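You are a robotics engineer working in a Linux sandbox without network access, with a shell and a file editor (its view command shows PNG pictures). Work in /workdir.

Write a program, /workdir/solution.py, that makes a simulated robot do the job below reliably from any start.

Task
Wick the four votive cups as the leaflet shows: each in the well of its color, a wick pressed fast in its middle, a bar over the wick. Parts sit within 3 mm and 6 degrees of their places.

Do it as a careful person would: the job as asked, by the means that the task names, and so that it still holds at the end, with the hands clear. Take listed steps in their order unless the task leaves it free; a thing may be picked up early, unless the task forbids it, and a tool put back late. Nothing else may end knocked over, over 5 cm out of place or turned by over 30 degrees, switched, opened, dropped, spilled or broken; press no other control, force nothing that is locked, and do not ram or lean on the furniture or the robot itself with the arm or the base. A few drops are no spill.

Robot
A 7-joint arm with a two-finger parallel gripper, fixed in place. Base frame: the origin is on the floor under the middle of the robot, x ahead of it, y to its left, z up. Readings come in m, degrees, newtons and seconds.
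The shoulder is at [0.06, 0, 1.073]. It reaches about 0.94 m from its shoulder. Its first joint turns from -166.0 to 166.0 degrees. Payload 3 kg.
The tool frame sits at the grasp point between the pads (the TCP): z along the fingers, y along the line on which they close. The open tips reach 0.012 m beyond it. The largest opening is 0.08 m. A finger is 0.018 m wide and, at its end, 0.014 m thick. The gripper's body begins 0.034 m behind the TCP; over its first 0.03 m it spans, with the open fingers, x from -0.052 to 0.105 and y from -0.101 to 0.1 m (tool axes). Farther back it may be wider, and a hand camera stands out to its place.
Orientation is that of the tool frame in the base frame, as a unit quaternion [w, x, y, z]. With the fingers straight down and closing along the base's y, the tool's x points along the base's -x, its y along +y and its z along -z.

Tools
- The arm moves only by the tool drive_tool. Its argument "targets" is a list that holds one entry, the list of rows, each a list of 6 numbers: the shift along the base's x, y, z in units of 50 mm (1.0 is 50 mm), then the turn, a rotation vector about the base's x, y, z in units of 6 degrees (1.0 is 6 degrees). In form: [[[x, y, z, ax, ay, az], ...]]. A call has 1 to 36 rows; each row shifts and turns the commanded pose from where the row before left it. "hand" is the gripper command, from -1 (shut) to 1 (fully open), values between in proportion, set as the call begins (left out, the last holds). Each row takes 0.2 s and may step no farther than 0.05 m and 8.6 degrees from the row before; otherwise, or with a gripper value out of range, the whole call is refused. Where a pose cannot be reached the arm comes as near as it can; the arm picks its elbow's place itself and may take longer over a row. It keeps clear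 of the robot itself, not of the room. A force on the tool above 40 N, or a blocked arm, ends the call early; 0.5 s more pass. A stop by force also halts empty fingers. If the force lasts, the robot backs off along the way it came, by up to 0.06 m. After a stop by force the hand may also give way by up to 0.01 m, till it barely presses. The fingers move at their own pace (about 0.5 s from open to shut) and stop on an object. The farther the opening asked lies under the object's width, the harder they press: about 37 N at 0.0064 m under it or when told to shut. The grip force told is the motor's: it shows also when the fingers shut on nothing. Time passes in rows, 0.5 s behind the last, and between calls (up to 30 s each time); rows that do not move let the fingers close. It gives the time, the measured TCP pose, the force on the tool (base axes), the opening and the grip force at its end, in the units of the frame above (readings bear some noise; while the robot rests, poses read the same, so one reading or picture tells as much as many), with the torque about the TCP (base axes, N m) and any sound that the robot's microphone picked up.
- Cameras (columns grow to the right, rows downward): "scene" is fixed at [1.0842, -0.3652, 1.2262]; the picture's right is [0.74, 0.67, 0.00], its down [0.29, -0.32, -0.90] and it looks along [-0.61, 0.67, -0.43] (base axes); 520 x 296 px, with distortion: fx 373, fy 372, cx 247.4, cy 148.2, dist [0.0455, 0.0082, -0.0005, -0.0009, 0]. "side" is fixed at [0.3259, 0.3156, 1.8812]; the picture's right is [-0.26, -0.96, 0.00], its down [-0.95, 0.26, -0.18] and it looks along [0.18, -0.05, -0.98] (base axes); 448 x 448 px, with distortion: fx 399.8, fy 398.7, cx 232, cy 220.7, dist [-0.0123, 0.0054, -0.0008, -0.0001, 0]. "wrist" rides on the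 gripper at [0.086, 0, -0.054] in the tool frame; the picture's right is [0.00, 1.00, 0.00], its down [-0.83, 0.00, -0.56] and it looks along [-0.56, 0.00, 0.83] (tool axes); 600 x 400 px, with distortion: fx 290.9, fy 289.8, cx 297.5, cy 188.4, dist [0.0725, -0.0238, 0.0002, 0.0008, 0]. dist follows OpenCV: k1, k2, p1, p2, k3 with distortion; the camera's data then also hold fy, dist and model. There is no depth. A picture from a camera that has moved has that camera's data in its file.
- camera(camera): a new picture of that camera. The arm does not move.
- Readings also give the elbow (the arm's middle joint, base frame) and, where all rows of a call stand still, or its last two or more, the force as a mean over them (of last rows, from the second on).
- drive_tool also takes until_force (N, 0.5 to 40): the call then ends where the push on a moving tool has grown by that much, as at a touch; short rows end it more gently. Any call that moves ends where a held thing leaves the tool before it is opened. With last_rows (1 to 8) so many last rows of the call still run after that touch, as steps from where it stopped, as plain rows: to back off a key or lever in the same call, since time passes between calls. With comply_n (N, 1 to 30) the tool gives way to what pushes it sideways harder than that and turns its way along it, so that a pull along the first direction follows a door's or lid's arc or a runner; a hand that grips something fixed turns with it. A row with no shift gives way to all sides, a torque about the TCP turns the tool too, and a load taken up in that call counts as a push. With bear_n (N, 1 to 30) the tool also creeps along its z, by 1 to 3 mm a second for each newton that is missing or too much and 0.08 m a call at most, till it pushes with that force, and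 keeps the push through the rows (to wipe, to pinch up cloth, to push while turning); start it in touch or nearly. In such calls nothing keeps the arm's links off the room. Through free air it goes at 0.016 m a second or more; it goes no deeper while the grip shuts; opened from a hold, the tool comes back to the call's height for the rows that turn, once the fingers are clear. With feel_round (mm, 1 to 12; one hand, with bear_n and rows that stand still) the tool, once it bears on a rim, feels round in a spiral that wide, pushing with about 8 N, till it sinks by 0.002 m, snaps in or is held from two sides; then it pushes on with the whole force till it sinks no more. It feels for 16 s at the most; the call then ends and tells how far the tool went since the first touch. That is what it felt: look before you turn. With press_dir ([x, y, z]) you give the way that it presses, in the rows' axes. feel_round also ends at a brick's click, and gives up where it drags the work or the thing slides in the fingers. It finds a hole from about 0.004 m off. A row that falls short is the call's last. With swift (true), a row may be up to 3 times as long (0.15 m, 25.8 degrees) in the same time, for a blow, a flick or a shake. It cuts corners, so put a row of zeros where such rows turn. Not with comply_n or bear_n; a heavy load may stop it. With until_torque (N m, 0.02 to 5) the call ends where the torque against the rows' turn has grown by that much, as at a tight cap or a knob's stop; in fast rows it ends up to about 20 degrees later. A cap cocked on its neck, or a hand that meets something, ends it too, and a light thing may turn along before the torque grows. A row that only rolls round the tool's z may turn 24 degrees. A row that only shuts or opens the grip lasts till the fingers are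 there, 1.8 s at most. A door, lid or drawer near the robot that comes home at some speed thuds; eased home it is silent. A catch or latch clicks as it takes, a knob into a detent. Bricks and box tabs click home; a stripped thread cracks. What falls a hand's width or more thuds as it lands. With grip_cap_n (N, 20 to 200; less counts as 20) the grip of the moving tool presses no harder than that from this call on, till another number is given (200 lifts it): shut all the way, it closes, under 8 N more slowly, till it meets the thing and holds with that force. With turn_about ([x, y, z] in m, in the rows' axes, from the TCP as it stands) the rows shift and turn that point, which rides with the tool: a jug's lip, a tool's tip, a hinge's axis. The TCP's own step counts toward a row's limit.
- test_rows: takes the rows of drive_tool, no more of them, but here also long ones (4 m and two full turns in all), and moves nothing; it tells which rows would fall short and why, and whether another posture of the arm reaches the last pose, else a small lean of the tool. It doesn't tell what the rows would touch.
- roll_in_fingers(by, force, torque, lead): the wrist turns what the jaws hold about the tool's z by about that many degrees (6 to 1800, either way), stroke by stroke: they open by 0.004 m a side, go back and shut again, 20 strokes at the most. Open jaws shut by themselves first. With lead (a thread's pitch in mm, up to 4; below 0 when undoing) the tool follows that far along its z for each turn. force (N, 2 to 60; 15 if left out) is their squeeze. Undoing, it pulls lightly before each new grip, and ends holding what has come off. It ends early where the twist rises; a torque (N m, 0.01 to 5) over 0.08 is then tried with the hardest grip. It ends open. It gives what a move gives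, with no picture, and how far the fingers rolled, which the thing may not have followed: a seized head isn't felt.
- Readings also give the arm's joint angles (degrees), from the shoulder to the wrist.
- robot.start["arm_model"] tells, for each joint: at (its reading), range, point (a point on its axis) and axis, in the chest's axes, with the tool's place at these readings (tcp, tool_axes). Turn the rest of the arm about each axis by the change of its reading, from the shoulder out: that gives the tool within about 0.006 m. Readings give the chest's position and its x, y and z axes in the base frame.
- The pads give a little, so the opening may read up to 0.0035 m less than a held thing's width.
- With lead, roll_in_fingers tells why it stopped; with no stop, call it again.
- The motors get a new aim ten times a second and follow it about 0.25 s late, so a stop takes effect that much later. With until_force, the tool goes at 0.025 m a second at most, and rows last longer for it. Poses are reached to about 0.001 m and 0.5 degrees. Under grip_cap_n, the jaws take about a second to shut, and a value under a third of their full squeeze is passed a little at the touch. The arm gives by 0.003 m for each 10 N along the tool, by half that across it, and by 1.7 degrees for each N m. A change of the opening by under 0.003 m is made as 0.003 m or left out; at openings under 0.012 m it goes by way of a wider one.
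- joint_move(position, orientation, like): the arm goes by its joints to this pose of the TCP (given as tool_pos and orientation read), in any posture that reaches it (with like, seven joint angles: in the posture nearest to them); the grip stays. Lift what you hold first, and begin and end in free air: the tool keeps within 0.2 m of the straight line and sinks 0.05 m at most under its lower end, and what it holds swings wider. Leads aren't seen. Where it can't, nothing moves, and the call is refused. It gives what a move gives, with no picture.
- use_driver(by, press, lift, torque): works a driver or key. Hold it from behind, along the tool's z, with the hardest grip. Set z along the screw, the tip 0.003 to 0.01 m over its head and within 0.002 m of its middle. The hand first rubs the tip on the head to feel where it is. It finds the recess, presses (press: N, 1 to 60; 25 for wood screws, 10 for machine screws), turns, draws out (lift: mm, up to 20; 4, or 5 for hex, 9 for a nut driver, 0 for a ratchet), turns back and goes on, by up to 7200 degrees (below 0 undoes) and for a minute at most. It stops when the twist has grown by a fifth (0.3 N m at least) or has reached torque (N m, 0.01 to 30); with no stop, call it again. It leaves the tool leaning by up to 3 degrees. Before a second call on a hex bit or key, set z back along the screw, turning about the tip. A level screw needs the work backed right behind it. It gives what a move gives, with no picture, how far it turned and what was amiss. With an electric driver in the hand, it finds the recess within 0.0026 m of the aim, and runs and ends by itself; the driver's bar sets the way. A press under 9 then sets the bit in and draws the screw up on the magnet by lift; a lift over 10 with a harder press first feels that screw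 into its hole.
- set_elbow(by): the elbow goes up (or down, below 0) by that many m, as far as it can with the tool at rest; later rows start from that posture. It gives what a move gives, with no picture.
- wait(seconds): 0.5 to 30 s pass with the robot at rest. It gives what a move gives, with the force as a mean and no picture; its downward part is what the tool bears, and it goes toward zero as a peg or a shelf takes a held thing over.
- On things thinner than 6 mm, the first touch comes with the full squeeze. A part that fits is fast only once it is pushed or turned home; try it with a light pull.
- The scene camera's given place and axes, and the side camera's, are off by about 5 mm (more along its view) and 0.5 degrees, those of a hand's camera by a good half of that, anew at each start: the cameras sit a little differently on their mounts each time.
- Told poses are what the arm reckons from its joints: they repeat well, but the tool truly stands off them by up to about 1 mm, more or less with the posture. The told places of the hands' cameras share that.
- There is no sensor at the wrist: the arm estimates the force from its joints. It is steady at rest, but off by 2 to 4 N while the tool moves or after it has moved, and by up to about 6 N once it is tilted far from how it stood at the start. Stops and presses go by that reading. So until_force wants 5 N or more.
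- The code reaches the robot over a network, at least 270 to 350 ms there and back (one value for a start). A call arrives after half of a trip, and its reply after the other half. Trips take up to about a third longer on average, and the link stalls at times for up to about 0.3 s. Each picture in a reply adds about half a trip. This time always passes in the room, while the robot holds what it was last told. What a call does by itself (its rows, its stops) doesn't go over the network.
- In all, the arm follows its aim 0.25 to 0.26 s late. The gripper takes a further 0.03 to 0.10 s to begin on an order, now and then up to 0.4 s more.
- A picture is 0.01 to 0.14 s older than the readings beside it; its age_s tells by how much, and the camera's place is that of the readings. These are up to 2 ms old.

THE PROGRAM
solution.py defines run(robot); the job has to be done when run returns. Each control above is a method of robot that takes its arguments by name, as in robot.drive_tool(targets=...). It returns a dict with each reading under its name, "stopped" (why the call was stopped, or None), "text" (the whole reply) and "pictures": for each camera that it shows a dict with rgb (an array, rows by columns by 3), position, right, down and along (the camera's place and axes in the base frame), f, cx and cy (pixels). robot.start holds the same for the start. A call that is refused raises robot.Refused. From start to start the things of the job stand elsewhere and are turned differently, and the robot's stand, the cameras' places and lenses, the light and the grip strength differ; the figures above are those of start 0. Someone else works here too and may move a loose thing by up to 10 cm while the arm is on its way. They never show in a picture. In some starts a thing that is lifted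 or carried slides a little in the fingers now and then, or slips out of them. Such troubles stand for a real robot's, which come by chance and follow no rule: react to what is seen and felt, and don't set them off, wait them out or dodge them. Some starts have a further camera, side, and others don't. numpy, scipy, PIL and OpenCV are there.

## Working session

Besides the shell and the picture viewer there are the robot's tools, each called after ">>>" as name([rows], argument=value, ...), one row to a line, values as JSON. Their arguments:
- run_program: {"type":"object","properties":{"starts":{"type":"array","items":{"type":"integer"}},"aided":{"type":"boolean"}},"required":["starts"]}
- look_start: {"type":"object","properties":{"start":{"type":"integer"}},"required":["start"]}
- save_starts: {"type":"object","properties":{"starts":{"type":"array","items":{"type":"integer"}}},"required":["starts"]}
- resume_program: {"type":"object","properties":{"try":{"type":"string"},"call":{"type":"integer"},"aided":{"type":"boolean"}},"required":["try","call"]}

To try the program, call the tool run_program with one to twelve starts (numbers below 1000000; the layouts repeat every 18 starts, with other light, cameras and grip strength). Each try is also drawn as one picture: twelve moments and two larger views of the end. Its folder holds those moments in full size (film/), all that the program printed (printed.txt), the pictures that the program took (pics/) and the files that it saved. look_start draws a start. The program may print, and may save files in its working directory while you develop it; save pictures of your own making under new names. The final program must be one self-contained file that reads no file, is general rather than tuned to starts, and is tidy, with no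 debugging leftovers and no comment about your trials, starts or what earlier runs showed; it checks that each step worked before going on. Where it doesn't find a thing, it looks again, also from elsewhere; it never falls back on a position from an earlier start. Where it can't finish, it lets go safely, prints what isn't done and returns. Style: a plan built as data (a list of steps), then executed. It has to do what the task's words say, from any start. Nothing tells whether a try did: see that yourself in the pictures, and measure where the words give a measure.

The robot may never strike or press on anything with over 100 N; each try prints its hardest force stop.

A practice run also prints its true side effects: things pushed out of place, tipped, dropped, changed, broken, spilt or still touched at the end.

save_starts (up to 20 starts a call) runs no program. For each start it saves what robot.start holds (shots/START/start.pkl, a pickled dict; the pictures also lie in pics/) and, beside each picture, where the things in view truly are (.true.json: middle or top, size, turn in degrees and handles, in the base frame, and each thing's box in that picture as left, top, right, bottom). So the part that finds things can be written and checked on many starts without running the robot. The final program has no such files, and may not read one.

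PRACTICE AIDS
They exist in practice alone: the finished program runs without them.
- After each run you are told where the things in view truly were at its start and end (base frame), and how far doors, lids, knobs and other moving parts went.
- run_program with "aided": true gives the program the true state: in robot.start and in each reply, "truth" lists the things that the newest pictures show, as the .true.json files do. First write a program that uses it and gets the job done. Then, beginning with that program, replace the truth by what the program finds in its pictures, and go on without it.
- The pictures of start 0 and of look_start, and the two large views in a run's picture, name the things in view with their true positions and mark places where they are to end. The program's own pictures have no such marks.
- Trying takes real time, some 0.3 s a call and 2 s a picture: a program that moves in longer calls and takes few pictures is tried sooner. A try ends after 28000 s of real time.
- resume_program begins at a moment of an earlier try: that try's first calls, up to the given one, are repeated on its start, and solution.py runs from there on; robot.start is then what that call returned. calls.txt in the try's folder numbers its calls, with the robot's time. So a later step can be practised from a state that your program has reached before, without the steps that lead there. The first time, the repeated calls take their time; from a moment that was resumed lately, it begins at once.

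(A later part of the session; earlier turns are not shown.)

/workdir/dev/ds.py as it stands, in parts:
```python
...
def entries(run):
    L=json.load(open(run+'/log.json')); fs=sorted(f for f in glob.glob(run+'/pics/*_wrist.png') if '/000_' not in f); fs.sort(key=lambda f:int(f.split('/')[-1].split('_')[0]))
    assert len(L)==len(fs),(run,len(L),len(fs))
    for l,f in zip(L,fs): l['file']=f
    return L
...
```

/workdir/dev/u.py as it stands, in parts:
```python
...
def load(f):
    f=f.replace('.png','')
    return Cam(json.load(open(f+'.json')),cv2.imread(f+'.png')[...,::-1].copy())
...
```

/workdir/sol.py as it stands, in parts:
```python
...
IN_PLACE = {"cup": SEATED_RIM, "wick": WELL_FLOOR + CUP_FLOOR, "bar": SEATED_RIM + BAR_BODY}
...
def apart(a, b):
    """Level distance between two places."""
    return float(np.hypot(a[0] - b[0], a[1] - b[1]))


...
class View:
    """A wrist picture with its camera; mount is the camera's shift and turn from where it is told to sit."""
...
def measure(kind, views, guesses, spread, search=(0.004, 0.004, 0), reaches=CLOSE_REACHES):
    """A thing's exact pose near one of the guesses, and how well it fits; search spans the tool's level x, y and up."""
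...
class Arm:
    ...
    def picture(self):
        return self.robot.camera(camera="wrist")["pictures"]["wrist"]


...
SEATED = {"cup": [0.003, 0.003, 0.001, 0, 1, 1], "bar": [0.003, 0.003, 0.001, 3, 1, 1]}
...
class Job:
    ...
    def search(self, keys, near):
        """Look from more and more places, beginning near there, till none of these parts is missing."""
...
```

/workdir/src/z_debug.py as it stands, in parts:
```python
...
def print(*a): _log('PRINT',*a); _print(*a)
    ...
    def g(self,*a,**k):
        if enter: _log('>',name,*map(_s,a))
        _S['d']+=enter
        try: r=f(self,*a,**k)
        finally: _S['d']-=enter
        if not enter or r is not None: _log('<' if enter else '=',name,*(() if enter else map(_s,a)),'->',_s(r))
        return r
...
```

>>> run_program(starts=[236,237,238,239,240,241,242,243,244,245,246,247], aided=true)

```text
start 236: the program ran to its end; ended at 704 s after 410 calls; force stops 0; side effects: none; picture: runs/058_start236/film.png
truly, at the start (base frame, m): pouring plate middle [0.31, 0.586, 0.75], turned -139.0 degrees; white votive cup middle [0.185, 0.658, 0.766], turned -85.0 degrees; votive wick middle [0.48, 0.448, 0.777], turned 171.0 degrees; centering bar middle [0.407, 0.47, 0.747], turned 150.0 degrees; green votive cup middle [0.11, 0.576, 0.766], turned 19.0 degrees; votive wick middle [0.541, 0.441, 0.777], turned 87.0 degrees; centering bar middle [0.617, 0.508, 0.747], turned -142.0 degrees; blue votive cup middle [0.028, 0.644, 0.766], turned 163.0 degrees; votive wick middle [0.721, 0.342, 0.777], turned -60.0 degrees; centering bar middle [0.67, 0.463, 0.747], turned -103.0 degrees; red votive cup middle [0.109, 0.736, 0.766], turned 79.0 degrees; votive wick middle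 [0.693, 0.29, 0.777], turned -7.0 degrees; centering bar middle [0.518, 0.128, 0.747], turned 28.0 degrees
truly, at the end (base frame, m): pouring plate middle [0.31, 0.586, 0.75], turned -139.0 degrees; white votive cup middle [0.414, 0.663, 0.778], turned -29.0 degrees; votive wick middle [0.414, 0.663, 0.795], turned -109.0 degrees; centering bar middle [0.221, 0.492, 0.806], turned 131.0 degrees; green votive cup middle [0.35, 0.606, 0.778], turned 30.0 degrees; votive wick middle [0.221, 0.492, 0.795], turned -169.0 degrees; centering bar middle [0.35, 0.606, 0.806], turned -51.0 degrees; blue votive cup middle [0.285, 0.549, 0.778], turned -141.0 degrees; votive wick middle [0.35, 0.606, 0.795], turned 74.0 degrees; centering bar middle [0.285, 0.549, 0.806], turned -48.0 degrees; red votive cup middle [0.221, 0.493, 0.778], turned -159.0 degrees; votive wick middle [0.285, 0.549, 0.795], turned 72.0 degrees; centering bar middle [0.414, 0.663, 0.806], turned 132.0 degrees
truly, parts that move: blue mailer right inner wall turns from 90 (shut) to 0 (open) degrees: 0 at the start, 0 to 0 on the way, 0 at the end
red cup: the cup slipped out of the fingers
wick in the green cup: the wick slipped out of the fingers
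bar on the red cup: the bar slipped out of the fingers
All four cups are wicked.

start 237: the program ran to its end; ended at 846 s after 474 calls; force stops 0; side effects: none; picture: runs/058_start237/film.png
truly, at the start (base frame, m): pouring plate middle [0.444, 0.598, 0.75], turned 124.0 degrees; white votive cup middle [0.101, 0.637, 0.766], turned -91.0 degrees; votive wick middle [0.569, 0.375, 0.777], turned 154.0 degrees; centering bar middle [0.429, 0.342, 0.747], turned -171.0 degrees; green votive cup middle [0.254, 0.508, 0.766], turned -152.0 degrees; votive wick middle [0.693, 0.447, 0.777], turned -36.0 degrees; centering bar middle [0.666, 0.337, 0.747], turned -168.0 degrees; blue votive cup middle [0.228, 0.752, 0.766], turned -94.0 degrees; votive wick middle [0.741, 0.241, 0.777], turned -167.0 degrees; centering bar middle [0.66, 0.198, 0.747], turned -142.0 degrees; red votive cup middle [0.356, 0.409, 0.766], turned -79.0 degrees; votive wick middle [0.815, 0.212, 0.777], turned -158.0 degrees; centering bar middle [0.793, 0.305, 0.747], turned 82.0 degrees
truly, at the end (base frame, m): pouring plate middle [0.444, 0.598, 0.75], turned 124.0 degrees; white votive cup middle [0.505, 0.484, 0.778], turned -148.0 degrees; votive wick middle [0.41, 0.627, 0.795], turned 154.0 degrees; centering bar middle [0.364, 0.699, 0.806], turned -146.0 degrees; green votive cup middle [0.457, 0.555, 0.778], turned -179.0 degrees; votive wick middle [0.504, 0.485, 0.796], turned -27.0 degrees; centering bar middle [0.505, 0.485, 0.806], turned -146.0 degrees; blue votive cup middle [0.41, 0.627, 0.778], turned -136.0 degrees; votive wick middle [0.457, 0.555, 0.796], turned -146.0 degrees; centering bar middle [0.457, 0.555, 0.806], turned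 -147.0 degrees; red votive cup middle [0.363, 0.699, 0.778], turned -35.0 degrees; votive wick middle [0.364, 0.699, 0.795], turned 153.0 degrees; centering bar middle [0.41, 0.627, 0.806], turned 34.0 degrees
truly, parts that move: blue mailer right inner wall turns from 90 (shut) to 0 (open) degrees: 0 at the start, 0 to 0 on the way, 0 at the end
red cup: the cup slipped out of the fingers
wick in the blue cup: the wick slipped out of the fingers
bar on the blue cup: the bar slipped out of the fingers
All four cups are wicked.

start 238: the program ran to its end; ended at 761 s after 452 calls; force stops 0; side effects: none; picture: runs/058_start238/film.png
truly, at the start (base frame, m): pouring plate middle [0.012, 0.654, 0.75], turned 1.0 degrees; white votive cup middle [-0.153, 0.51, 0.766], turned 112.0 degrees; votive wick middle [0.274, 0.728, 0.777], turned 17.0 degrees; centering bar middle [0.361, 0.532, 0.747], turned 109.0 degrees; green votive cup middle [0.261, 0.593, 0.766], turned -113.0 degrees; votive wick middle [0.299, 0.528, 0.777], turned -14.0 degrees; centering bar middle [0.389, 0.724, 0.747], turned 25.0 degrees; blue votive cup middle [-0.056, 0.419, 0.766], turned 61.0 degrees; votive wick middle [0.439, 0.579, 0.777], turned 26.0 degrees; centering bar middle [0.433, 0.412, 0.747], turned 128.0 degrees; red votive cup middle [0.1, 0.507, 0.766], turned -19.0 degrees; votive wick middle [0.534, 0.517, 0.777], turned 75.0 degrees; centering bar middle [0.543, 0.405, 0.747], turned 93.0 degrees; leaflet middle [0.252, 0.874, 0.873], turned -2.0 degrees
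truly, at the end (base frame, m): pouring plate middle [0.012, 0.654, 0.75], turned 1.0 degrees; white votive cup middle [-0.117, 0.664, 0.778], turned 82.0 degrees; votive wick middle [0.142, 0.667, 0.796], turned 31.0 degrees; centering bar middle [-0.117, 0.664, 0.806], turned 91.0 degrees; green votive cup middle [-0.031, 0.666, 0.778], turned -36.0 degrees; votive wick middle [-0.118, 0.664, 0.795], turned 31.0 degrees; centering bar middle [0.055, 0.666, 0.806], turned 91.0 degrees; blue votive cup middle [0.055, 0.667, 0.778], turned 47.0 degrees; votive wick middle [-0.031, 0.665, 0.796], turned 31.0 degrees; centering bar middle [-0.031, 0.665, 0.806], turned 92.0 degrees; red votive cup middle [0.141, 0.668, 0.778], turned -18.0 degrees; votive wick middle [0.055, 0.666, 0.795], turned 91.0 degrees; centering bar middle [0.141, 0.667, 0.806], turned 91.0 degrees
truly, parts that move: blue mailer right inner wall turns from 90 (shut) to 0 (open) degrees: 0 at the start, 0 to 0 on the way, 0 at the end
green cup: the cup slipped out of the fingers
wick in the red cup: the wick slipped out of the fingers
bar on the green cup: the bar slipped out of the fingers
All four cups are wicked.

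start 239: the program ran to its end; ended at 849 s after 478 calls; force stops 0; side effects: none; picture: runs/058_start239/film.png
truly, at the start (base frame, m): pouring plate middle [0.165, 0.588, 0.75], turned -165.0 degrees; white votive cup middle [-0.24, 0.633, 0.766], turned 113.0 degrees; votive wick middle [0.309, 0.722, 0.777], turned -15.0 degrees; centering bar middle [0.415, 0.501, 0.747], turned 90.0 degrees; green votive cup middle [-0.125, 0.729, 0.766], turned -5.0 degrees; votive wick middle [0.408, 0.68, 0.777], turned 7.0 degrees; centering bar middle [0.473, 0.764, 0.747], turned -55.0 degrees; blue votive cup middle [-0.301, 0.519, 0.766], turned 59.0 degrees; votive wick middle [0.408, 0.642, 0.777], turned -3.0 degrees; centering bar middle [0.468, 0.554, 0.747], turned -66.0 degrees; red votive cup middle [-0.085, 0.543, 0.766], turned -170.0 degrees; votive wick middle [0.456, 0.656, 0.777], turned -35.0 degrees; centering bar middle [0.518, 0.459, 0.747], turned 110.0 degrees
truly, at the end (base frame, m): pouring plate middle [0.165, 0.588, 0.75], turned -165.0 degrees; white votive cup middle [0.293, 0.61, 0.778], turned 97.0 degrees; votive wick middle [0.294, 0.61, 0.796], turned -5.0 degrees; centering bar middle [0.21, 0.588, 0.806], turned 105.0 degrees; green votive cup middle [0.21, 0.588, 0.778], turned 10.0 degrees; votive wick middle [0.126, 0.565, 0.795], turned -16.0 degrees; centering bar middle [0.043, 0.548, 0.809], turned -75.0 degrees; blue votive cup middle [0.126, 0.565, 0.778], turned 44.0 degrees; votive wick middle [0.043, 0.547, 0.796], turned -74.0 degrees; centering bar middle [0.127, 0.565, 0.806], turned -75.0 degrees; red votive cup middle [0.044, 0.544, 0.778], turned 116.0 degrees; votive wick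 middle [0.21, 0.587, 0.796], turned 45.0 degrees; centering bar middle [0.293, 0.61, 0.806], turned 104.0 degrees
truly, parts that move: blue mailer right inner wall turns from 90 (shut) to 0 (open) degrees: 0 at the start, 0 to 0 on the way, 0 at the end
red cup: the cup slipped out of the fingers
wick in the red cup: the wick slipped out of the fingers
bar on the red cup: the bar slipped out of the fingers
All four cups are wicked.

start 240: the program ran to its end; ended at 805 s after 471 calls; force stops 0; side effects: none; picture: runs/058_start240/film.png
truly, at the start (base frame, m): pouring plate middle [0.263, 0.59, 0.75], turned 83.0 degrees; white votive cup middle [-0.205, 0.556, 0.766], turned -34.0 degrees; votive wick middle [0.433, 0.571, 0.777], turned -24.0 degrees; centering bar middle [0.118, 0.645, 0.747], turned -75.0 degrees; green votive cup middle [-0.121, 0.665, 0.766], turned -124.0 degrees; votive wick middle [0.381, 0.567, 0.777], turned -9.0 degrees; centering bar middle [0.437, 0.503, 0.747], turned 90.0 degrees; blue votive cup middle [-0.089, 0.494, 0.766], turned 103.0 degrees; votive wick middle [0.401, 0.728, 0.777], turned -13.0 degrees; centering bar middle [0.438, 0.63, 0.747], turned 12.0 degrees; red votive cup middle [0.007, 0.52, 0.766], turned -14.0 degrees; votive wick middle [0.453, 0.674, 0.777], turned 20.0 degrees; centering bar middle [0.549, 0.481, 0.747], turned 44.0 degrees; leaflet middle [0.104, 0.893, 0.873], turned -3.0 degrees
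truly, at the end (base frame, m): pouring plate middle [0.263, 0.59, 0.75], turned 83.0 degrees; white votive cup middle [0.236, 0.463, 0.778], turned -161.0 degrees; votive wick middle [0.235, 0.463, 0.795], turned -67.0 degrees; centering bar middle [0.267, 0.718, 0.806], turned -7.0 degrees; green votive cup middle [0.247, 0.548, 0.778], turned 124.0 degrees; votive wick middle [0.247, 0.548, 0.795], turned -127.0 degrees; centering bar middle [0.247, 0.548, 0.806], turned -7.0 degrees; blue votive cup middle [0.257, 0.634, 0.778], turned -73.0 degrees; votive wick middle [0.266, 0.718, 0.796], turned 113.0 degrees; centering bar middle [0.256, 0.634, 0.806], turned -6.0 degrees; red votive cup middle [0.267, 0.719, 0.778], turned 69.0 degrees; votive wick middle [0.256, 0.633, 0.795], turned -67.0 degrees; centering bar middle [0.236, 0.464, 0.806], turned -8.0 degrees
truly, parts that move: blue mailer right inner wall turns from 90 (shut) to 0 (open) degrees: 0 at the start, 0 to 0 on the way, 0 at the end
blue cup: the cup slipped out of the fingers
wick in the green cup: the wick slipped out of the fingers
bar on the blue cup: the bar slipped out of the fingers
All four cups are wicked.

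start 241: the program ran to its end; ended at 979 s after 560 calls; force stops 0; side effects: none; picture: runs/058_start241/film.png
truly, at the start (base frame, m): pouring plate middle [0.511, 0.427, 0.75], turned -45.0 degrees; white votive cup middle [0.393, 0.386, 0.766], turned -175.0 degrees; votive wick middle [0.703, 0.414, 0.777], turned -35.0 degrees; centering bar middle [0.681, 0.462, 0.747], turned -117.0 degrees; green votive cup middle [0.546, 0.564, 0.766], turned -4.0 degrees; votive wick middle [0.697, 0.285, 0.777], turned -52.0 degrees; centering bar middle [0.635, 0.204, 0.747], turned -75.0 degrees; blue votive cup middle [0.434, 0.716, 0.766], turned -163.0 degrees; votive wick middle [0.721, 0.335, 0.777], turned -59.0 degrees; centering bar middle [0.658, 0.088, 0.747], turned -101.0 degrees; red votive cup middle [0.163, 0.624, 0.766], turned 100.0 degrees; votive wick middle [0.707, 0.222, 0.777], turned -13.0 degrees; centering bar middle [0.756, 0.136, 0.747], turned 46.0 degrees
truly, at the end (base frame, m): pouring plate middle [0.511, 0.427, 0.75], turned -45.0 degrees; white votive cup middle [0.429, 0.528, 0.778], turned -175.0 degrees; votive wick middle [0.55, 0.406, 0.795], turned -15.0 degrees; centering bar middle [0.612, 0.344, 0.806], turned -135.0 degrees; green votive cup middle [0.489, 0.466, 0.778], turned 175.0 degrees; votive wick middle [0.43, 0.529, 0.796], turned -15.0 degrees; centering bar middle [0.55, 0.406, 0.806], turned -135.0 degrees; blue votive cup middle [0.55, 0.406, 0.778], turned 173.0 degrees; votive wick middle [0.611, 0.345, 0.795], turned -15.0 degrees; centering bar middle [0.489, 0.467, 0.806], turned -135.0 degrees; red votive cup middle [0.611, 0.344, 0.778], turned 115.0 degrees;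 votive wick middle [0.49, 0.467, 0.795], turned 45.0 degrees; centering bar middle [0.431, 0.529, 0.809], turned 44.0 degrees
truly, parts that move: blue mailer right inner wall turns from 90 (shut) to 0 (open) degrees: 0 at the start, 0 to 0 on the way, 0 at the end
red cup: the cup slipped out of the fingers
wick in the white cup: the wick slipped out of the fingers
wick in the white cup: the wick does not sit right in the fingers
wick in the red cup: the wick does not sit right in the fingers
bar on the red cup: the bar slipped out of the fingers
All four cups are wicked.

start 242: the program ran to its end; ended at 790 s after 440 calls; force stops 0; side effects: none; picture: runs/058_start242/film.png
truly, at the start (base frame, m): pouring plate middle [0.07, 0.605, 0.75], turned 32.0 degrees; white votive cup middle [-0.237, 0.749, 0.766], turned 43.0 degrees; votive wick middle [0.256, 0.78, 0.777], turned -15.0 degrees; centering bar middle [0.282, 0.592, 0.747], turned 105.0 degrees; green votive cup middle [-0.187, 0.563, 0.766], turned -122.0 degrees; votive wick middle [0.312, 0.759, 0.777], turned -26.0 degrees; centering bar middle [0.319, 0.481, 0.747], turned 119.0 degrees; blue votive cup middle [-0.305, 0.489, 0.766], turned 6.0 degrees; votive wick middle [0.389, 0.803, 0.777], turned -4.0 degrees; centering bar middle [0.366, 0.565, 0.747], turned -38.0 degrees; red votive cup middle [-0.272, 0.654, 0.766], turned 6.0 degrees; votive wick middle [0.365, 0.705, 0.777], turned -20.0 degrees; centering bar middle [0.463, 0.595, 0.747], turned -104.0 degrees
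truly, at the end (base frame, m): pouring plate middle [0.07, 0.605, 0.75], turned 32.0 degrees; white votive cup middle [-0.046, 0.547, 0.778], turned 39.0 degrees; votive wick middle [0.1, 0.638, 0.795], turned 2.0 degrees; centering bar middle [0.172, 0.683, 0.806], turned 122.0 degrees; green votive cup middle [0.027, 0.593, 0.778], turned -91.0 degrees; votive wick middle [0.026, 0.592, 0.795], turned 2.0 degrees; centering bar middle [0.026, 0.592, 0.806], turned 122.0 degrees; blue votive cup middle [0.1, 0.638, 0.778], turned 7.0 degrees; votive wick middle [0.172, 0.683, 0.795], turned 2.0 degrees; centering bar middle [0.1, 0.638, 0.806], turned -58.0 degrees; red votive cup middle [0.173, 0.683, 0.778], turned 7.0 degrees; votive wick middle [-0.046, 0.546, 0.796], turned 61.0 degrees; centering bar middle [-0.047, 0.547, 0.806], turned -59.0 degrees
truly, parts that move: blue mailer right inner wall turns from 90 (shut) to 0 (open) degrees: 0 at the start, 0 to 0 on the way, 0 at the end
white cup: the cup slipped out of the fingers
white cup: the cup has turned up in its place at the white well
wick in the white cup: the wick slipped out of the fingers
bar on the red cup: the bar slipped out of the fingers
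All four cups are wicked.

start 243: the program ran to its end; ended at 752 s after 440 calls; force stops 0; side effects: none; picture: runs/058_start243/film.png
truly, at the start (base frame, m): pouring plate middle [0.341, 0.551, 0.75], turned -161.0 degrees; white votive cup middle [0.154, 0.75, 0.766], turned -28.0 degrees; votive wick middle [0.504, 0.486, 0.777], turned -151.0 degrees; centering bar middle [0.376, 0.355, 0.747], turned 65.0 degrees; green votive cup middle [0.094, 0.622, 0.766], turned 23.0 degrees; votive wick middle [0.515, 0.337, 0.777], turned -25.0 degrees; centering bar middle [0.435, 0.27, 0.747], turned 16.0 degrees; blue votive cup middle [0.034, 0.758, 0.766], turned 179.0 degrees; votive wick middle [0.572, 0.466, 0.777], turned -63.0 degrees; centering bar middle [0.635, 0.51, 0.747], turned -13.0 degrees; red votive cup middle [0.289, 0.768, 0.766], turned -89.0 degrees; votive wick middle [0.545, 0.304, 0.777], turned 144.0 degrees; centering bar middle [0.5, 0.245, 0.747], turned -162.0 degrees
truly, at the end (base frame, m): pouring plate middle [0.341, 0.551, 0.75], turned -161.0 degrees; white votive cup middle [0.467, 0.583, 0.778], turned -9.0 degrees; votive wick middle [0.385, 0.554, 0.795], turned -70.0 degrees; centering bar middle [0.467, 0.582, 0.806], turned 107.0 degrees; green votive cup middle [0.385, 0.555, 0.778], turned 62.0 degrees; votive wick middle [0.224, 0.5, 0.796], turned 48.0 degrees; centering bar middle [0.304, 0.526, 0.806], turned 109.0 degrees; blue votive cup middle [0.304, 0.526, 0.778], turned -161.0 degrees; votive wick middle [0.468, 0.582, 0.796], turned -9.0 degrees; centering bar middle [0.385, 0.555, 0.806], turned 110.0 degrees; red votive cup middle [0.224, 0.497, 0.778], turned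 -48.0 degrees; votive wick middle [0.305, 0.526, 0.796], turned -71.0 degrees; centering bar middle [0.223, 0.501, 0.809], turned -70.0 degrees
truly, parts that move: blue mailer right inner wall turns from 90 (shut) to 0 (open) degrees: 0 at the start, 0 to 0 on the way, 0 at the end
green cup: the cup slipped out of the fingers
wick in the white cup: the wick slipped out of the fingers
bar on the red cup: the bar slipped out of the fingers
All four cups are wicked.

start 244: the program ran to its end; ended at 733 s after 410 calls; force stops 0; side effects: none; picture: runs/058_start244/film.png
truly, at the start (base frame, m): pouring plate middle [0.378, 0.42, 0.75], turned -124.0 degrees; white votive cup middle [0.3, 0.601, 0.766], turned -44.0 degrees; votive wick middle [0.499, 0.205, 0.777], turned 46.0 degrees; centering bar middle [0.595, 0.359, 0.747], turned 33.0 degrees; green votive cup middle [0.2, 0.558, 0.766], turned -153.0 degrees; votive wick middle [0.579, 0.263, 0.777], turned -54.0 degrees; centering bar middle [0.65, 0.314, 0.747], turned 119.0 degrees; blue votive cup middle [0.199, 0.716, 0.766], turned 154.0 degrees; votive wick middle [0.709, 0.206, 0.777], turned -15.0 degrees; centering bar middle [0.603, 0.178, 0.747], turned -58.0 degrees; red votive cup middle [0.442, 0.266, 0.766], turned -133.0 degrees; votive wick middle [0.769, 0.123, 0.777], turned -105.0 degrees; centering bar middle [0.564, 0.029, 0.747], turned -166.0 degrees; leaflet middle [0.609, 0.673, 0.873], turned -42.0 degrees; sealed travel tin middle [-0.021, 0.714, 0.75], turned -45.0 degrees
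truly, at the end (base frame, m): pouring plate middle [0.378, 0.42, 0.75], turned -124.0 degrees; white votive cup middle [0.46, 0.52, 0.778], turned -153.0 degrees; votive wick middle [0.46, 0.52, 0.795], turned -34.0 degrees; centering bar middle [0.364, 0.378, 0.806], turned -34.0 degrees; green votive cup middle [0.412, 0.449, 0.778], turned 94.0 degrees; votive wick middle [0.411, 0.449, 0.796], turned -93.0 degrees; centering bar middle [0.412, 0.449, 0.806], turned 144.0 degrees; blue votive cup middle [0.364, 0.378, 0.778], turned 45.0 degrees; votive wick middle [0.364, 0.378, 0.795], turned -34.0 degrees; centering bar middle [0.46, 0.52, 0.806], turned -34.0 degrees; red votive cup middle [0.316, 0.307, 0.778], turned -107.0 degrees; votive wick middle [0.315, 0.307, 0.796], turned 86.0 degrees; centering bar middle [0.316, 0.306, 0.806], turned 146.0 degrees; leaflet middle [0.609, 0.673, 0.873], turned -42.0 degrees
truly, parts that move: blue mailer right inner wall turns from 90 (shut) to 0 (open) degrees: 0 at the start, 0 to 0 on the way, 0 at the end
green cup: the cup slipped out of the fingers
wick in the red cup: the wick slipped out of the fingers
bar on the white cup: the bar slipped out of the fingers
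All four cups are wicked.

start 245: the program ran to its end; ended at 789 s after 457 calls; force stops 0; side effects: none; picture: runs/058_start245/film.png
truly, at the start (base frame, m): pouring plate middle [0.128, 0.572, 0.75], turned -6.0 degrees; white votive cup middle [-0.071, 0.416, 0.766], turned -59.0 degrees; votive wick middle [0.335, 0.539, 0.777], turned 8.0 degrees; centering bar middle [0.312, 0.434, 0.747], turned -142.0 degrees; green votive cup middle [-0.122, 0.599, 0.766], turned -139.0 degrees; votive wick middle [0.413, 0.54, 0.777], turned -149.0 degrees; centering bar middle [0.369, 0.45, 0.747], turned 90.0 degrees; blue votive cup middle [-0.252, 0.621, 0.766], turned 95.0 degrees; votive wick middle [0.384, 0.703, 0.777], turned 6.0 degrees; centering bar middle [0.474, 0.659, 0.747], turned -62.0 degrees; red votive cup middle [0.131, 0.432, 0.766], turned -148.0 degrees; votive wick middle [0.394, 0.629, 0.777], turned 15.0 degrees; centering bar middle [0.476, 0.377, 0.747], turned 91.0 degrees; leaflet middle [0.124, 0.81, 0.873], turned 8.0 degrees
truly, at the end (base frame, m): pouring plate middle [0.128, 0.572, 0.75], turned -6.0 degrees; white votive cup middle [0.001, 0.598, 0.778], turned -42.0 degrees; votive wick middle [0.171, 0.58, 0.796], turned 84.0 degrees; centering bar middle [0.258, 0.571, 0.806], turned -96.0 degrees; green votive cup middle [0.086, 0.589, 0.778], turned -85.0 degrees; votive wick middle [0.001, 0.598, 0.796], turned -96.0 degrees; centering bar middle [0.171, 0.581, 0.806], turned 84.0 degrees; blue votive cup middle [0.172, 0.58, 0.778], turned 61.0 degrees; votive wick middle [0.087, 0.588, 0.795], turned 24.0 degrees; centering bar middle [0.086, 0.588, 0.806], turned -96.0 degrees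; red votive cup middle [0.258, 0.571, 0.778], turned -138.0 degrees; votive wick middle [0.258, 0.57, 0.795], turned 24.0 degrees; centering bar middle [0.001, 0.598, 0.806], turned 83.0 degrees; leaflet middle [0.124, 0.81, 0.873], turned 8.0 degrees
truly, parts that move: blue mailer right inner wall turns from 90 (shut) to 0 (open) degrees: 0 at the start, 0 to 0 on the way, 0 at the end
white cup: the cup slipped out of the fingers
wick in the white cup: the wick slipped out of the fingers
bar on the blue cup: the bar slipped out of the fingers
All four cups are wicked.

start 246: the program ran to its end; ended at 869 s after 485 calls; force stops 0; side effects: none; picture: runs/058_start246/film.png
truly, at the start (base frame, m): pouring plate middle [0.016, 0.619, 0.75], turned -79.0 degrees; white votive cup middle [-0.274, 0.671, 0.766], turned 143.0 degrees; votive wick middle [0.155, 0.679, 0.777], turned 160.0 degrees; centering bar middle [0.272, 0.582, 0.747], turned -15.0 degrees; green votive cup middle [-0.153, 0.483, 0.766], turned 32.0 degrees; votive wick middle [0.261, 0.635, 0.777], turned 6.0 degrees; centering bar middle [0.25, 0.496, 0.747], turned 56.0 degrees; blue votive cup middle [-0.309, 0.47, 0.766], turned -48.0 degrees; votive wick middle [0.317, 0.661, 0.777], turned 14.0 degrees; centering bar middle [0.345, 0.546, 0.747], turned 102.0 degrees; red votive cup middle [-0.169, 0.577, 0.766], turned -145.0 degrees; votive wick middle [0.362, 0.657, 0.777], turned -164.0 degrees; centering bar middle [0.437, 0.592, 0.747], turned 46.0 degrees
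truly, at the end (base frame, m): pouring plate middle [0.016, 0.619, 0.75], turned -79.0 degrees; white votive cup middle [0.004, 0.748, 0.778], turned 33.0 degrees; votive wick middle [0.003, 0.748, 0.795], turned 71.0 degrees; centering bar middle [0.02, 0.664, 0.806], turned 11.0 degrees; green votive cup middle [0.019, 0.663, 0.778], turned -62.0 degrees; votive wick middle [0.02, 0.664, 0.795], turned -49.0 degrees; centering bar middle [0.053, 0.494, 0.806], turned 11.0 degrees; blue votive cup middle [0.036, 0.579, 0.778], turned 49.0 degrees; votive wick middle [0.053, 0.494, 0.796], turned -49.0 degrees; centering bar middle [0.003, 0.748, 0.806], turned 11.0 degrees; red votive cup middle [0.053, 0.495, 0.778], turned 121.0 degrees; votive wick middle [0.036, 0.578, 0.795], turned -174.0 degrees; centering bar middle [0.036, 0.578, 0.806], turned 11.0 degrees
truly, parts that move: blue mailer right inner wall turns from 90 (shut) to 0 (open) degrees: 0 at the start, 0 to 0 on the way, 0 at the end
blue cup: the cup slipped out of the fingers
wick in the green cup: the wick slipped out of the fingers
bar on the white cup: the bar slipped out of the fingers
bar on the white cup: the bar slipped out of the fingers
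All four cups are wicked.

start 247: the program ran to its end; ended at 1097 s after 560 calls; force stops 0; side effects: none; picture: runs/058_start247/film.png
truly, at the start (base frame, m): pouring plate middle [0.431, 0.484, 0.75], turned 46.0 degrees; white votive cup middle [0.168, 0.582, 0.766], turned -126.0 degrees; votive wick middle [0.69, 0.404, 0.777], turned 168.0 degrees; centering bar middle [0.506, 0.363, 0.747], turned 65.0 degrees; green votive cup middle [0.248, 0.5, 0.766], turned -122.0 degrees; votive wick middle [0.739, 0.222, 0.777], turned -13.0 degrees; centering bar middle [0.743, 0.372, 0.747], turned -162.0 degrees; blue votive cup middle [0.381, 0.763, 0.766], turned 67.0 degrees; votive wick middle [0.631, 0.27, 0.777], turned -73.0 degrees; centering bar middle [0.625, 0.121, 0.747], turned 78.0 degrees; red votive cup middle [0.286, 0.645, 0.766], turned -47.0 degrees; votive wick middle [0.722, 0.114, 0.777], turned -175.0 degrees; centering bar middle [0.773, 0.152, 0.747], turned 175.0 degrees
truly, at the end (base frame, m): pouring plate middle [0.431, 0.484, 0.75], turned 46.0 degrees; white votive cup middle [0.332, 0.4, 0.778], turned -65.0 degrees; votive wick middle [0.512, 0.585, 0.795], turned -100.0 degrees; centering bar middle [0.452, 0.522, 0.806], turned 136.0 degrees; green votive cup middle [0.392, 0.462, 0.778], turned 29.0 degrees; votive wick middle [0.453, 0.522, 0.795], turned 136.0 degrees; centering bar middle [0.512, 0.585, 0.806], turned -44.0 degrees; blue votive cup middle [0.452, 0.523, 0.778], turned -121.0 degrees; votive wick middle [0.332, 0.4, 0.795], turned 16.0 degrees; centering bar middle [0.392, 0.462, 0.806], turned 135.0 degrees; red votive cup middle [0.512, 0.585, 0.778], turned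 89.0 degrees; votive wick middle [0.393, 0.463, 0.796], turned -44.0 degrees; centering bar middle [0.333, 0.4, 0.806], turned -44.0 degrees
truly, parts that move: blue mailer right inner wall turns from 90 (shut) to 0 (open) degrees: 0 at the start, 0 to 0 on the way, 0 at the end; blue mailer right outer wall turns from 90 (shut) to 0 (open) degrees: -0 at the start, -0 to -0 on the way, -0 at the end; blue mailer right front ear turns from 90 (shut) to 0 (open) degrees: -0 at the start, -0 to -0 on the way, -0 at the end; blue mailer right lid wing turns from 90 (shut) to 0 (open) degrees: 0 at the start, 0 to 0 on the way, 0 at the end
red cup: the cup slipped out of the fingers
wick in the green cup: the wick slipped out of the fingers
bar on the green cup: the bar slipped out of the fingers
bar on the green cup: the bar slipped out of the fingers
bar on the red cup: the bar slipped out of the fingers
All four cups are wicked.
```

```bash
cd /workdir; for s in 239 241 243; do echo == $s; grep -A4 "> check_seat bar" runs/058_start$s/out.txt | grep " m bar" | sed 's/  */ /g' | cut -c1-170; done; grep -l FAULT runs/058_*/out.txt; cat > dev/t53.py <<'E'
import re,glob,numpy as np
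R=[]
for f in sorted(glob.glob('runs/05[1-8]*/out.txt')):
    L=open(f).read().split('\n'); on=False
    for l in L:
        if '> check_seat bar' in l: on=True
        elif on and ' m bar' in l:
            m=re.search(r'q([\d.]+) d \[(.*?)\].*err \[(.*?)\] tilt (\d+)',l)
            if m: R.append([float(m[1]),*map(float,m[2].split()),*map(float,m[3].split()),int(m[4])])
            on=False
R=np.array(R); np.set_printoptions(precision=2,suppress=True,linewidth=200)
tz=R[:,3]-R[:,9]
good=(np.abs(tz)<1.2)&(R[:,10]<2)&(R[:,0]>0.4)
print(len(R),good.sum())
print('q dx dy dz yaw lx ly'); print(np.percentile(R[good,:7],[0,1,50,99,100],axis=0)); print('r',np.percentile(np.hypot(R[good,1],R[good,2]),[50,90,99,100]))
print(np.c_[R[~good][:,:7],tz[~good],R[~good][:,10]])
E
python3 dev/t53.py
```

```text
== 239
 488.4 #276 m bar q0.94 d [-0.3 0.7 0.6 -0.3 -0. -0.1] tool [-1. -0.2 72.2] err [-0.8 -0.4 0.6] tilt 0
 539.3 #314 m bar q0.75 d [ 0.3 0.8 0.3 0. 0. -0.2] tool [-1. -1.1 71.6] err [-0.4 -0.2 0.3] tilt 0
 589.1 #348 m bar q0.68 d [ 0. -0.7 0.3 0.5 -0.1 -0.1] tool [-0.3 -0.3 71.3] err [-0.3 -0.7 0.3] tilt 0
 839.7 #472 m bar q0.47 d [ 0.5 1. 0.2 -0. 0. -0. ] tool [-1.6 -0.8 71.8] err [ 0.8 -4.1 -6.8] tilt 6
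== 241
 613.4 #350 m bar q0.61 d [ 0.3 -0.4 0.4 -0.7 0. -0.2] tool [ 0.2 -0.9 71.7] err [-2.4 -2.1 -5.6] tilt 7
 670.6 #392 m bar q0.97 d [-0. 0.3 0.2 -0.1 -0. 0.2] tool [-0.6 -0.8 71.9] err [-0.5 -0.4 0.2] tilt 0
 716.9 #424 m bar q0.96 d [-0.2 0.4 0.3 -0.1 -0. 0.1] tool [-0.1 0.3 71.5] err [-1.2 -0.2 0.3] tilt 0
 970.2 #554 m bar q0.98 d [ 1.7 0.1 0.1 -0.3 0. 0.2] tool [-1.4 -1.8 71. ] err [-0.7 0.3 0.1] tilt 0
== 243
 511.6 #298 m bar q0.93 d [ 0.5 -0.5 0.2 -2. -0. -0. ] tool [ 0.7 -0.3 72.1] err [ 0.9 -0.7 0.2] tilt 0
 563.1 #330 m bar q0.91 d [-0.6 0.4 0.7 0.3 -0. -0.2] tool [-0.8 -0.1 71.6] err [ 0.5 -1.1 0.7] tilt 0
 611.3 #360 m bar q0.83 d [-0.3 0.3 0.5 0.1 -0. -0.2] tool [-0.6 0.2 71.6] err [ 1. -0.5 0.5] tilt 0
 742.2 #434 m bar q0.50 d [-0.2 2.2 0.3 1.1 -0. -0.1] tool [-2.6 -0.1 71.6] err [ 0.9 -1.9 -6.7] tilt 6
323 305
q dx dy dz yaw lx ly
[[ 0.68 -1.8  -1.8  -0.4  -2.6  -0.1  -0.5 ]
 [ 0.8  -1.6  -1.5  -0.2  -1.8  -0.1  -0.4 ]
 [ 0.95  0.   -0.1   0.4   0.    0.    0.1 ]
 [ 0.99  1.3   1.3   0.8   2.18  0.1   0.4 ]
 [ 1.    1.7   1.4   0.9   3.8   0.1   0.5 ]]
r [0.78 1.37 1.84 1.93]
[[ 0.23  0.5  -1.4   0.1  -0.3   0.   -0.1   0.    0.  ]
 [ 0.28 -0.7   0.8   0.1  -0.3  -0.   -0.    0.    0.  ]
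 [ 0.35  0.4  -0.6   0.   -0.1  -0.   -0.    0.    0.  ]
 [ 0.3  -0.3   0.7   0.   -0.1  -0.    0.1   0.    0.  ]
 [ 0.29  0.9   2.3  -0.   -0.    0.    0.    0.    0.  ]
 [ 0.35 -0.   -0.2   0.2  -0.9   0.    0.2   0.    0.  ]
 [ 0.33 -0.6  -0.1   0.   -0.9  -0.   -0.1   0.    0.  ]
 [ 0.27 -0.2  -1.1   0.   -0.6  -0.    0.    0.    0.  ]
 [ 0.33 -1.3  -1.    0.1  -1.1   0.    0.    0.    0.  ]
 [ 0.32  0.4  -1.3   0.1   0.1  -0.    0.2   0.    0.  ]
 [ 0.31  0.8   0.5   0.1   0.9   0.    0.1   0.    0.  ]
 [ 0.34 -0.    0.    0.3  -0.4  -0.   -0.3   0.    0.  ]
 [ 0.23  1.2   1.4  -0.1  -0.1   0.   -0.1   7.   90.  ]
 [ 0.31  2.8   1.1   0.3   0.1  -0.    0.2   7.   90.  ]
 [ 0.43 -0.2  -0.3  -0.1  -0.4  -0.    0.    7.   90.  ]
 [ 0.47  0.5   1.    0.2  -0.    0.   -0.    7.    6.  ]
 [ 0.61  0.3  -0.4   0.4  -0.7   0.   -0.2   6.    7.  ]
 [ 0.5  -0.2   2.2   0.3   1.1  -0.   -0.1   7.    6.  ]]
```

```bash
cd /workdir && cat > dev/t54.py <<'E'
import re,glob,numpy as np
for pat in('058','056'):
  R=[]
  for f in sorted(glob.glob(f'runs/{pat}*/out.txt')):
    off=None; on=False; lay=False
    for l in open(f):
        m=re.search(r'< wick_offset -> \[(.*?)\]',l)
        if m: off=np.array(m[1].split(),float)*1000
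        if '> check_seat bar' in l: on=True
        elif on and ' m bar' in l:
            m=re.search(r'q([\d.]+) .*tilt (\d+)',l); on=False
            if m and off is not None and float(m[1])>0.4: R.append((round(float(np.hypot(*off[:2])),1),int(m[2]),f[14:17]))
  print(pat,len(R),sorted(R)[::-1][:12], np.median([r[0] for r in R]))
E
python3 dev/t54.py; cat > dev/t55.py <<'E'
import re,glob,json,sys,numpy as np
sys.path[:0]=['.','dev']
import sol,ds
np.set_printoptions(precision=2,suppress=True,linewidth=200)
R=[]
for run in sorted(glob.glob('runs/058_*')+glob.glob('runs/056_*')):
    L={e['n']:e for e in ds.entries(run)}; mount=np.array(json.load(open(run+'/mount.json'))); on=False
    for l in open(run+'/out.txt'):
        if '> check_seat bar' in l: on=True
        elif on and ' m bar' in l:
            on=False; e=L[int(re.search(r'#(\d+)',l)[1])]; T=e['truth']; q0=float(re.search(r'q([\d.]+)',l)[1])
            if q0<0.4: continue
            v=sol.View(ds.picture(e['file']),mount,e['opening']); tp=np.array(e['tool_pos'])
            bar=min((t for t in T if 'bar' in t['name']),key=lambda t:sol.apart(t['centre'],tp))
            plate=[t for t in T if 'plate' in t['name']][0]
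            yaw=[x for k,x in plate.items() if 'turn' in k or 'yaw' in k][0]+90
            seat=np.array([tp[0],tp[1],sol.IN_PLACE['bar'],yaw,0,0])
            G=[seat+[0,0,0.003*abs(s),0,0,6.5*s] for s in(0,-1,1)]
            qs=[sol.measure('bar',v,g,sol.SEATED['bar'],(0.004,0.004,0))[1] for g in G]
            p,q=sol.measure('bar',v,G,sol.SEATED['bar'],(0.004,0.004,0))
            R.append([bar['tilt'],*qs,q,p[5],(p[2]-seat[2])*1000])
R=np.array(R); print(R[R[:,0]>1]); g=R[R[:,0]<=1]; print(len(g),np.percentile(g,[0,5,50,95,100],axis=0),np.sort(g[:,1]-g[:,2:4].max(1))[:8])
E
python3 dev/t55.py
```

```text
058 48 [(1.9, 0, '243'), (1.7, 0, '240'), (1.6, 0, '246'), (1.3, 0, '241'), (1.2, 0, '243'), (1.2, 0, '242'), (1.0, 0, '245'), (1.0, 0, '243'), (1.0, 0, '240'), (0.9, 7, '241'), (0.9, 6, '239'), (0.9, 0, '245')] 0.7
056 99 [(1.0, 0, '216'), (1.0, 0, '216'), (1.0, 0, '216'), (1.0, 0, '216'), (1.0, 0, '216'), (1.0, 0, '213'), (0.8, 0, '218'), (0.8, 0, '218'), (0.7, 0, '220'), (0.7, 0, '217'), (0.7, 0, '214'), (0.7, 0, '214')] 0.4
[[6.   0.47 0.65 0.84 0.84 5.99 3.01]
 [7.   0.61 0.75 0.75 0.75 6.39 3.38]
 [6.   0.5  0.66 0.9  0.9  5.93 3.18]]
144 [[ 0.    0.68  0.61  0.63  0.75 -6.25 -0.28]
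 [ 0.    0.87  0.65  0.67  0.87 -0.35 -0.04]
 [ 0.    0.95  0.73  0.73  0.95 -0.    0.45]
 [ 0.    0.98  0.79  0.8   0.98  0.31  0.7 ]
 [ 0.    0.99  0.82  0.87  0.99  0.4   3.31]] [-0.09 -0.01 -0.    0.01  0.07  0.08  0.08  0.08]
```

```bash
cd /workdir && cat > dev/t56.py <<'E'
import re,glob,json,sys,numpy as np
sys.path[:0]=['.','dev']
import sol,ds
np.set_printoptions(precision=2,suppress=True,linewidth=200)
R=[]
for run in sorted(glob.glob('runs/058_*')+glob.glob('runs/056_*')):
    E=ds.entries(run); L={e['n']:i for i,e in enumerate(E)}; mount=np.array(json.load(open(run+'/mount.json'))); on=False
    for l in open(run+'/out.txt'):
        if '> check_seat bar' in l: on=True
        elif on and ' m bar' in l:
            on=False; i=L[int(re.search(r'#(\d+)',l)[1])]; e=E[i]; T=e['truth']; q0=float(re.search(r'q([\d.]+)',l)[1])
            if q0<0.4 or i+2>=len(E): continue
            tp=np.array(e['tool_pos'])
            if not all(0.03<sol.apart(x['tool_pos'],tp)<0.05 for x in E[i+1:i+3]): continue
            vs=[sol.View(ds.picture(x['file']),mount,x['opening']) for x in E[i+1:i+3]]
            bar=min((t for t in T if 'bar' in t['name']),key=lambda t:sol.apart(t['centre'],tp))
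            plate=[t for t in T if 'plate' in t['name']][0]
            yaw=[x for k,x in plate.items() if 'turn' in k or 'yaw' in k][0]+90
            seat=np.array([tp[0],tp[1],sol.IN_PLACE['bar'],yaw,0,0])
            G=[seat+[0,0,0.003*abs(s),0,0,6.5*s] for s in(0,-1,1)]
            qs=[sol.measure('bar',vs,g,sol.SEATED['bar'],(0.004,0.004,0))[1] for g in G]
            p,q=sol.measure('bar',vs,G,sol.SEATED['bar'],(0.004,0.004,0))
            R.append([bar['tilt'],*qs,q,p[5],(p[2]-seat[2])*1000])
R=np.array(R); print(R[R[:,0]>1]); g=R[R[:,0]<=1]; print(len(g),np.percentile(g,[0,5,50,95,100],axis=0),np.sort(g[:,1]-g[:,2:4].max(1))[:8])
E
python3 dev/t56.py; for x in "239 472" "241 350" "243 434"; do set -- $x; grep -B14 "#$2 .*m bar" runs/058_start$1/out.txt | sed 's/  */ /g' | cut -c1-150; echo; done
```

```text
[[ 6.    0.37  0.36  0.92  0.92  5.74  3.52]
 [ 7.    0.58  0.7   0.46  0.7  -4.65  3.32]
 [ 6.    0.48  0.37  0.94  0.94  5.71  3.35]]
45 [[ 0.    0.85  0.3   0.35  0.85 -0.25 -0.5 ]
 [ 0.    0.88  0.37  0.39  0.88 -0.18 -0.31]
 [ 0.    0.94  0.49  0.48  0.94 -0.    0.35]
 [ 0.    0.96  0.54  0.52  0.96  0.19  0.67]
 [ 0.    0.97  0.59  0.54  0.97  0.26  0.99]] [0.32 0.37 0.37 0.37 0.38 0.39 0.4  0.4 ]
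 822.4 #458 m rim q0.89 d [ 0.4 0.7 -0. 0. -0.1 0. ] tool [ -1.1 -41.4 68.6] err [-0.5 -0.1 -0. ] tilt 0
 822.4 #458 < wick_offset -> [-0.0003 0.0009 0. ]
 826.3 #460 > line_up 
 826.3 #461 m bar q0.94 d [-0.2 0.6 1.5 0.3 -0.1 0.2] tool [-1.1 0.1 4.3] err [0.1 0.2 0.7] tilt 0
 826.3 #461 m rim q0.86 d [ 0. 1.1 -0.1 0. -0. -0. ] tool [-1.4 0.2 54. ] err [-0.9 0.3 -0.1] tilt 0
 828.1 #463 m bar q0.90 d [ 0.2 -0.9 2. 0.1 -0.2 1.2] tool [0.2 0.1 3.4] err [-0.1 -1.9 1.3] tilt 0
 828.1 #463 m rim q0.91 d [ 0.3 0.9 -0.1 0. -0.1 0. ] tool [ 0.2 -0.3 53.9] err [-0.6 0.1 -0.1] tilt 0
 830.0 #465 m bar q0.96 d [ 0.2 -0.5 1.9 0.2 -0. 0.8] tool [-0.1 0. 3.6] err [-0.1 -1.5 1.3] tilt 0
 830.0 #465 m rim q0.91 d [ 0.3 1. -0.1 0. -0. 0. ] tool [ 0.2 -0.3 54. ] err [-0.6 0.2 -0.1] tilt 0
 831.8 #467 m bar q0.90 d [ 0. -0.4 2. 0.1 0.1 0.8] tool [-0.2 0.1 3.7] err [-0.1 -1.3 1. ] tilt 0
 831.8 #467 m rim q0.89 d [ 0.1 1.1 -0.2 0. -0. -0. ] tool [ 1.1 0.3 53.8] err [-0.8 0.3 -0.2] tilt 0
 831.8 #467 < line_up -> [ 0.0429 0.5457 0.854 104.6755 0.0948 0.7624]
 837.7 #470 > check_seat bar red
 839.7 #472 m plate q0.84 d [ 0.2 -0.3 -0. 0. 0. 0. ] tool err [ 0. -0.7 0.7] tilt 0
 839.7 #472 m bar q0.47 d [ 0.5 1. 0.2 -0. 0. -0. ] tool [-1.6 -0.8 71.8] err [ 0.8 -4.1 -6.8] tilt 6

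 594.2 #334 > wick_offset white
 596.3 #336 m rim q0.90 d [ 0.1 0.4 0.1 0. -0. -0. ] tool [-0.5 39.1 69. ] err [-0.7 -0.1 0.1] tilt 0
 598.8 #338 m rim q0.96 d [ 0.7 0.2 0.2 0. 0. -0.1] tool [ -1.2 -41.4 67.3] err [-0.1 -0.3 0.2] tilt 0
 598.8 #338 < wick_offset -> [0.0002 0.0009 0. ]
 602.3 #340 > line_up 
 602.3 #341 m bar q0.96 d [-0.8 0.4 0.9 -0.1 0.3 0.3] tool [-0.3 0.2 4.8] err [-1.1 0.1 0.5] tilt 0
 602.3 #341 m rim q0.77 d [-0. 0.1 0.3 0. -0. -0. ] tool [-0.2 -0.5 54. ] err [-0.9 -0.3 0.3] tilt 0
 604.1 #343 m bar q0.97 d [-0.3 0.8 0.3 -0. 0.2 0.1] tool [-0.9 0.3 5.3] err [-0. 0.5 -0. ] tilt 0
 604.1 #343 m rim q0.78 d [ 0.2 0.2 0.3 0. -0. -0.1] tool [ 0.8 -0.9 54. ] err [-0.6 -0.3 0.3] tilt 0
 605.8 #345 m bar q0.97 d [ 0.2 1. 0.4 -0.2 0.3 0. ] tool [-0.9 0.2 5.3] err [-0.4 0.6 0.2] tilt 0
 605.8 #345 m rim q0.78 d [ 0.2 0.3 0.3 0. -0. -0. ] tool [-0.2 -0.5 54.2] err [-0.7 -0.2 0.3] tilt 0
 605.8 #345 < line_up -> [ 0.4286 0.5286 0.8532 44.3869 0.3416 0.0032]
 611.4 #348 > check_seat bar white
 613.4 #350 m plate q0.93 d [ 0.2 -0.2 0. 0. 0. 0. ] tool err [-0.4 0.2 0.2] tilt 0
 613.4 #350 m bar q0.61 d [ 0.3 -0.4 0.4 -0.7 0. -0.2] tool [ 0.2 -0.9 71.7] err [-2.4 -2.1 -5.6] tilt 7

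 721.4 #418 > wick_offset red
 723.7 #420 m rim q0.87 d [ 0.5 -0.1 0.2 0. 0.1 0. ] tool [-0.9 40.6 68.3] err [ 0.6 -0.5 0.2] tilt 0
 726.5 #422 m rim q0.95 d [ 0.5 -0. -0.2 0. -0.1 0. ] tool [ -0.1 -40.2 68.2] err [ 0.7 -0.4 -0.2] tilt 0
 726.5 #422 < wick_offset -> [0.0001 0.0007 0. ]
 730.3 #424 > line_up 
 730.3 #425 m bar q0.93 d [ 0.4 -0.7 0.9 0.2 -0. 0.3] tool [0.2 0.2 4.6] err [ 0.8 -1. 0.6] tilt 0
 730.3 #425 m rim q0.81 d [ 0.3 -0.3 0.2 0. -0. 0. ] tool [-0.2 0.4 53.9] err [ 0.4 -0.6 0.2] tilt 0
 732.2 #427 m bar q0.92 d [ 0.4 -0.6 0.7 0.2 0.1 0.3] tool [0.2 0.2 4.6] err [ 0.8 -0.9 0.5] tilt 0
 732.2 #427 m rim q0.79 d [ 0.3 -0.3 0.2 0. -0. 0. ] tool [-0.2 0.5 54. ] err [ 0.4 -0.6 0.2] tilt 0
 734.1 #429 m bar q0.93 d [ 0.4 -0.7 0.6 0.2 0.1 0.3] tool [0.1 0.2 4.7] err [ 0.8 -0.9 0.4] tilt 0
 734.1 #429 m rim q0.81 d [ 0.5 -0.4 0.3 0. -0. 0. ] tool [ 0.7 0.7 53.9] err [ 0.6 -0.7 0.3] tilt 0
 734.1 #429 < line_up -> [ 0.2248 0.4971 0.8534 109.9954 0.0749 0.31 ]
 740.1 #432 > check_seat bar red
 742.2 #434 m plate q0.82 d [-0. 0.1 -0. -0. 0. 0. ] tool err [ 0.7 -0.1 0.5] tilt 0
 742.2 #434 m bar q0.50 d [-0.2 2.2 0.3 1.1 -0. -0.1] tool [-2.6 -0.1 71.6] err [ 0.9 -1.9 -6.7] tilt 6
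```

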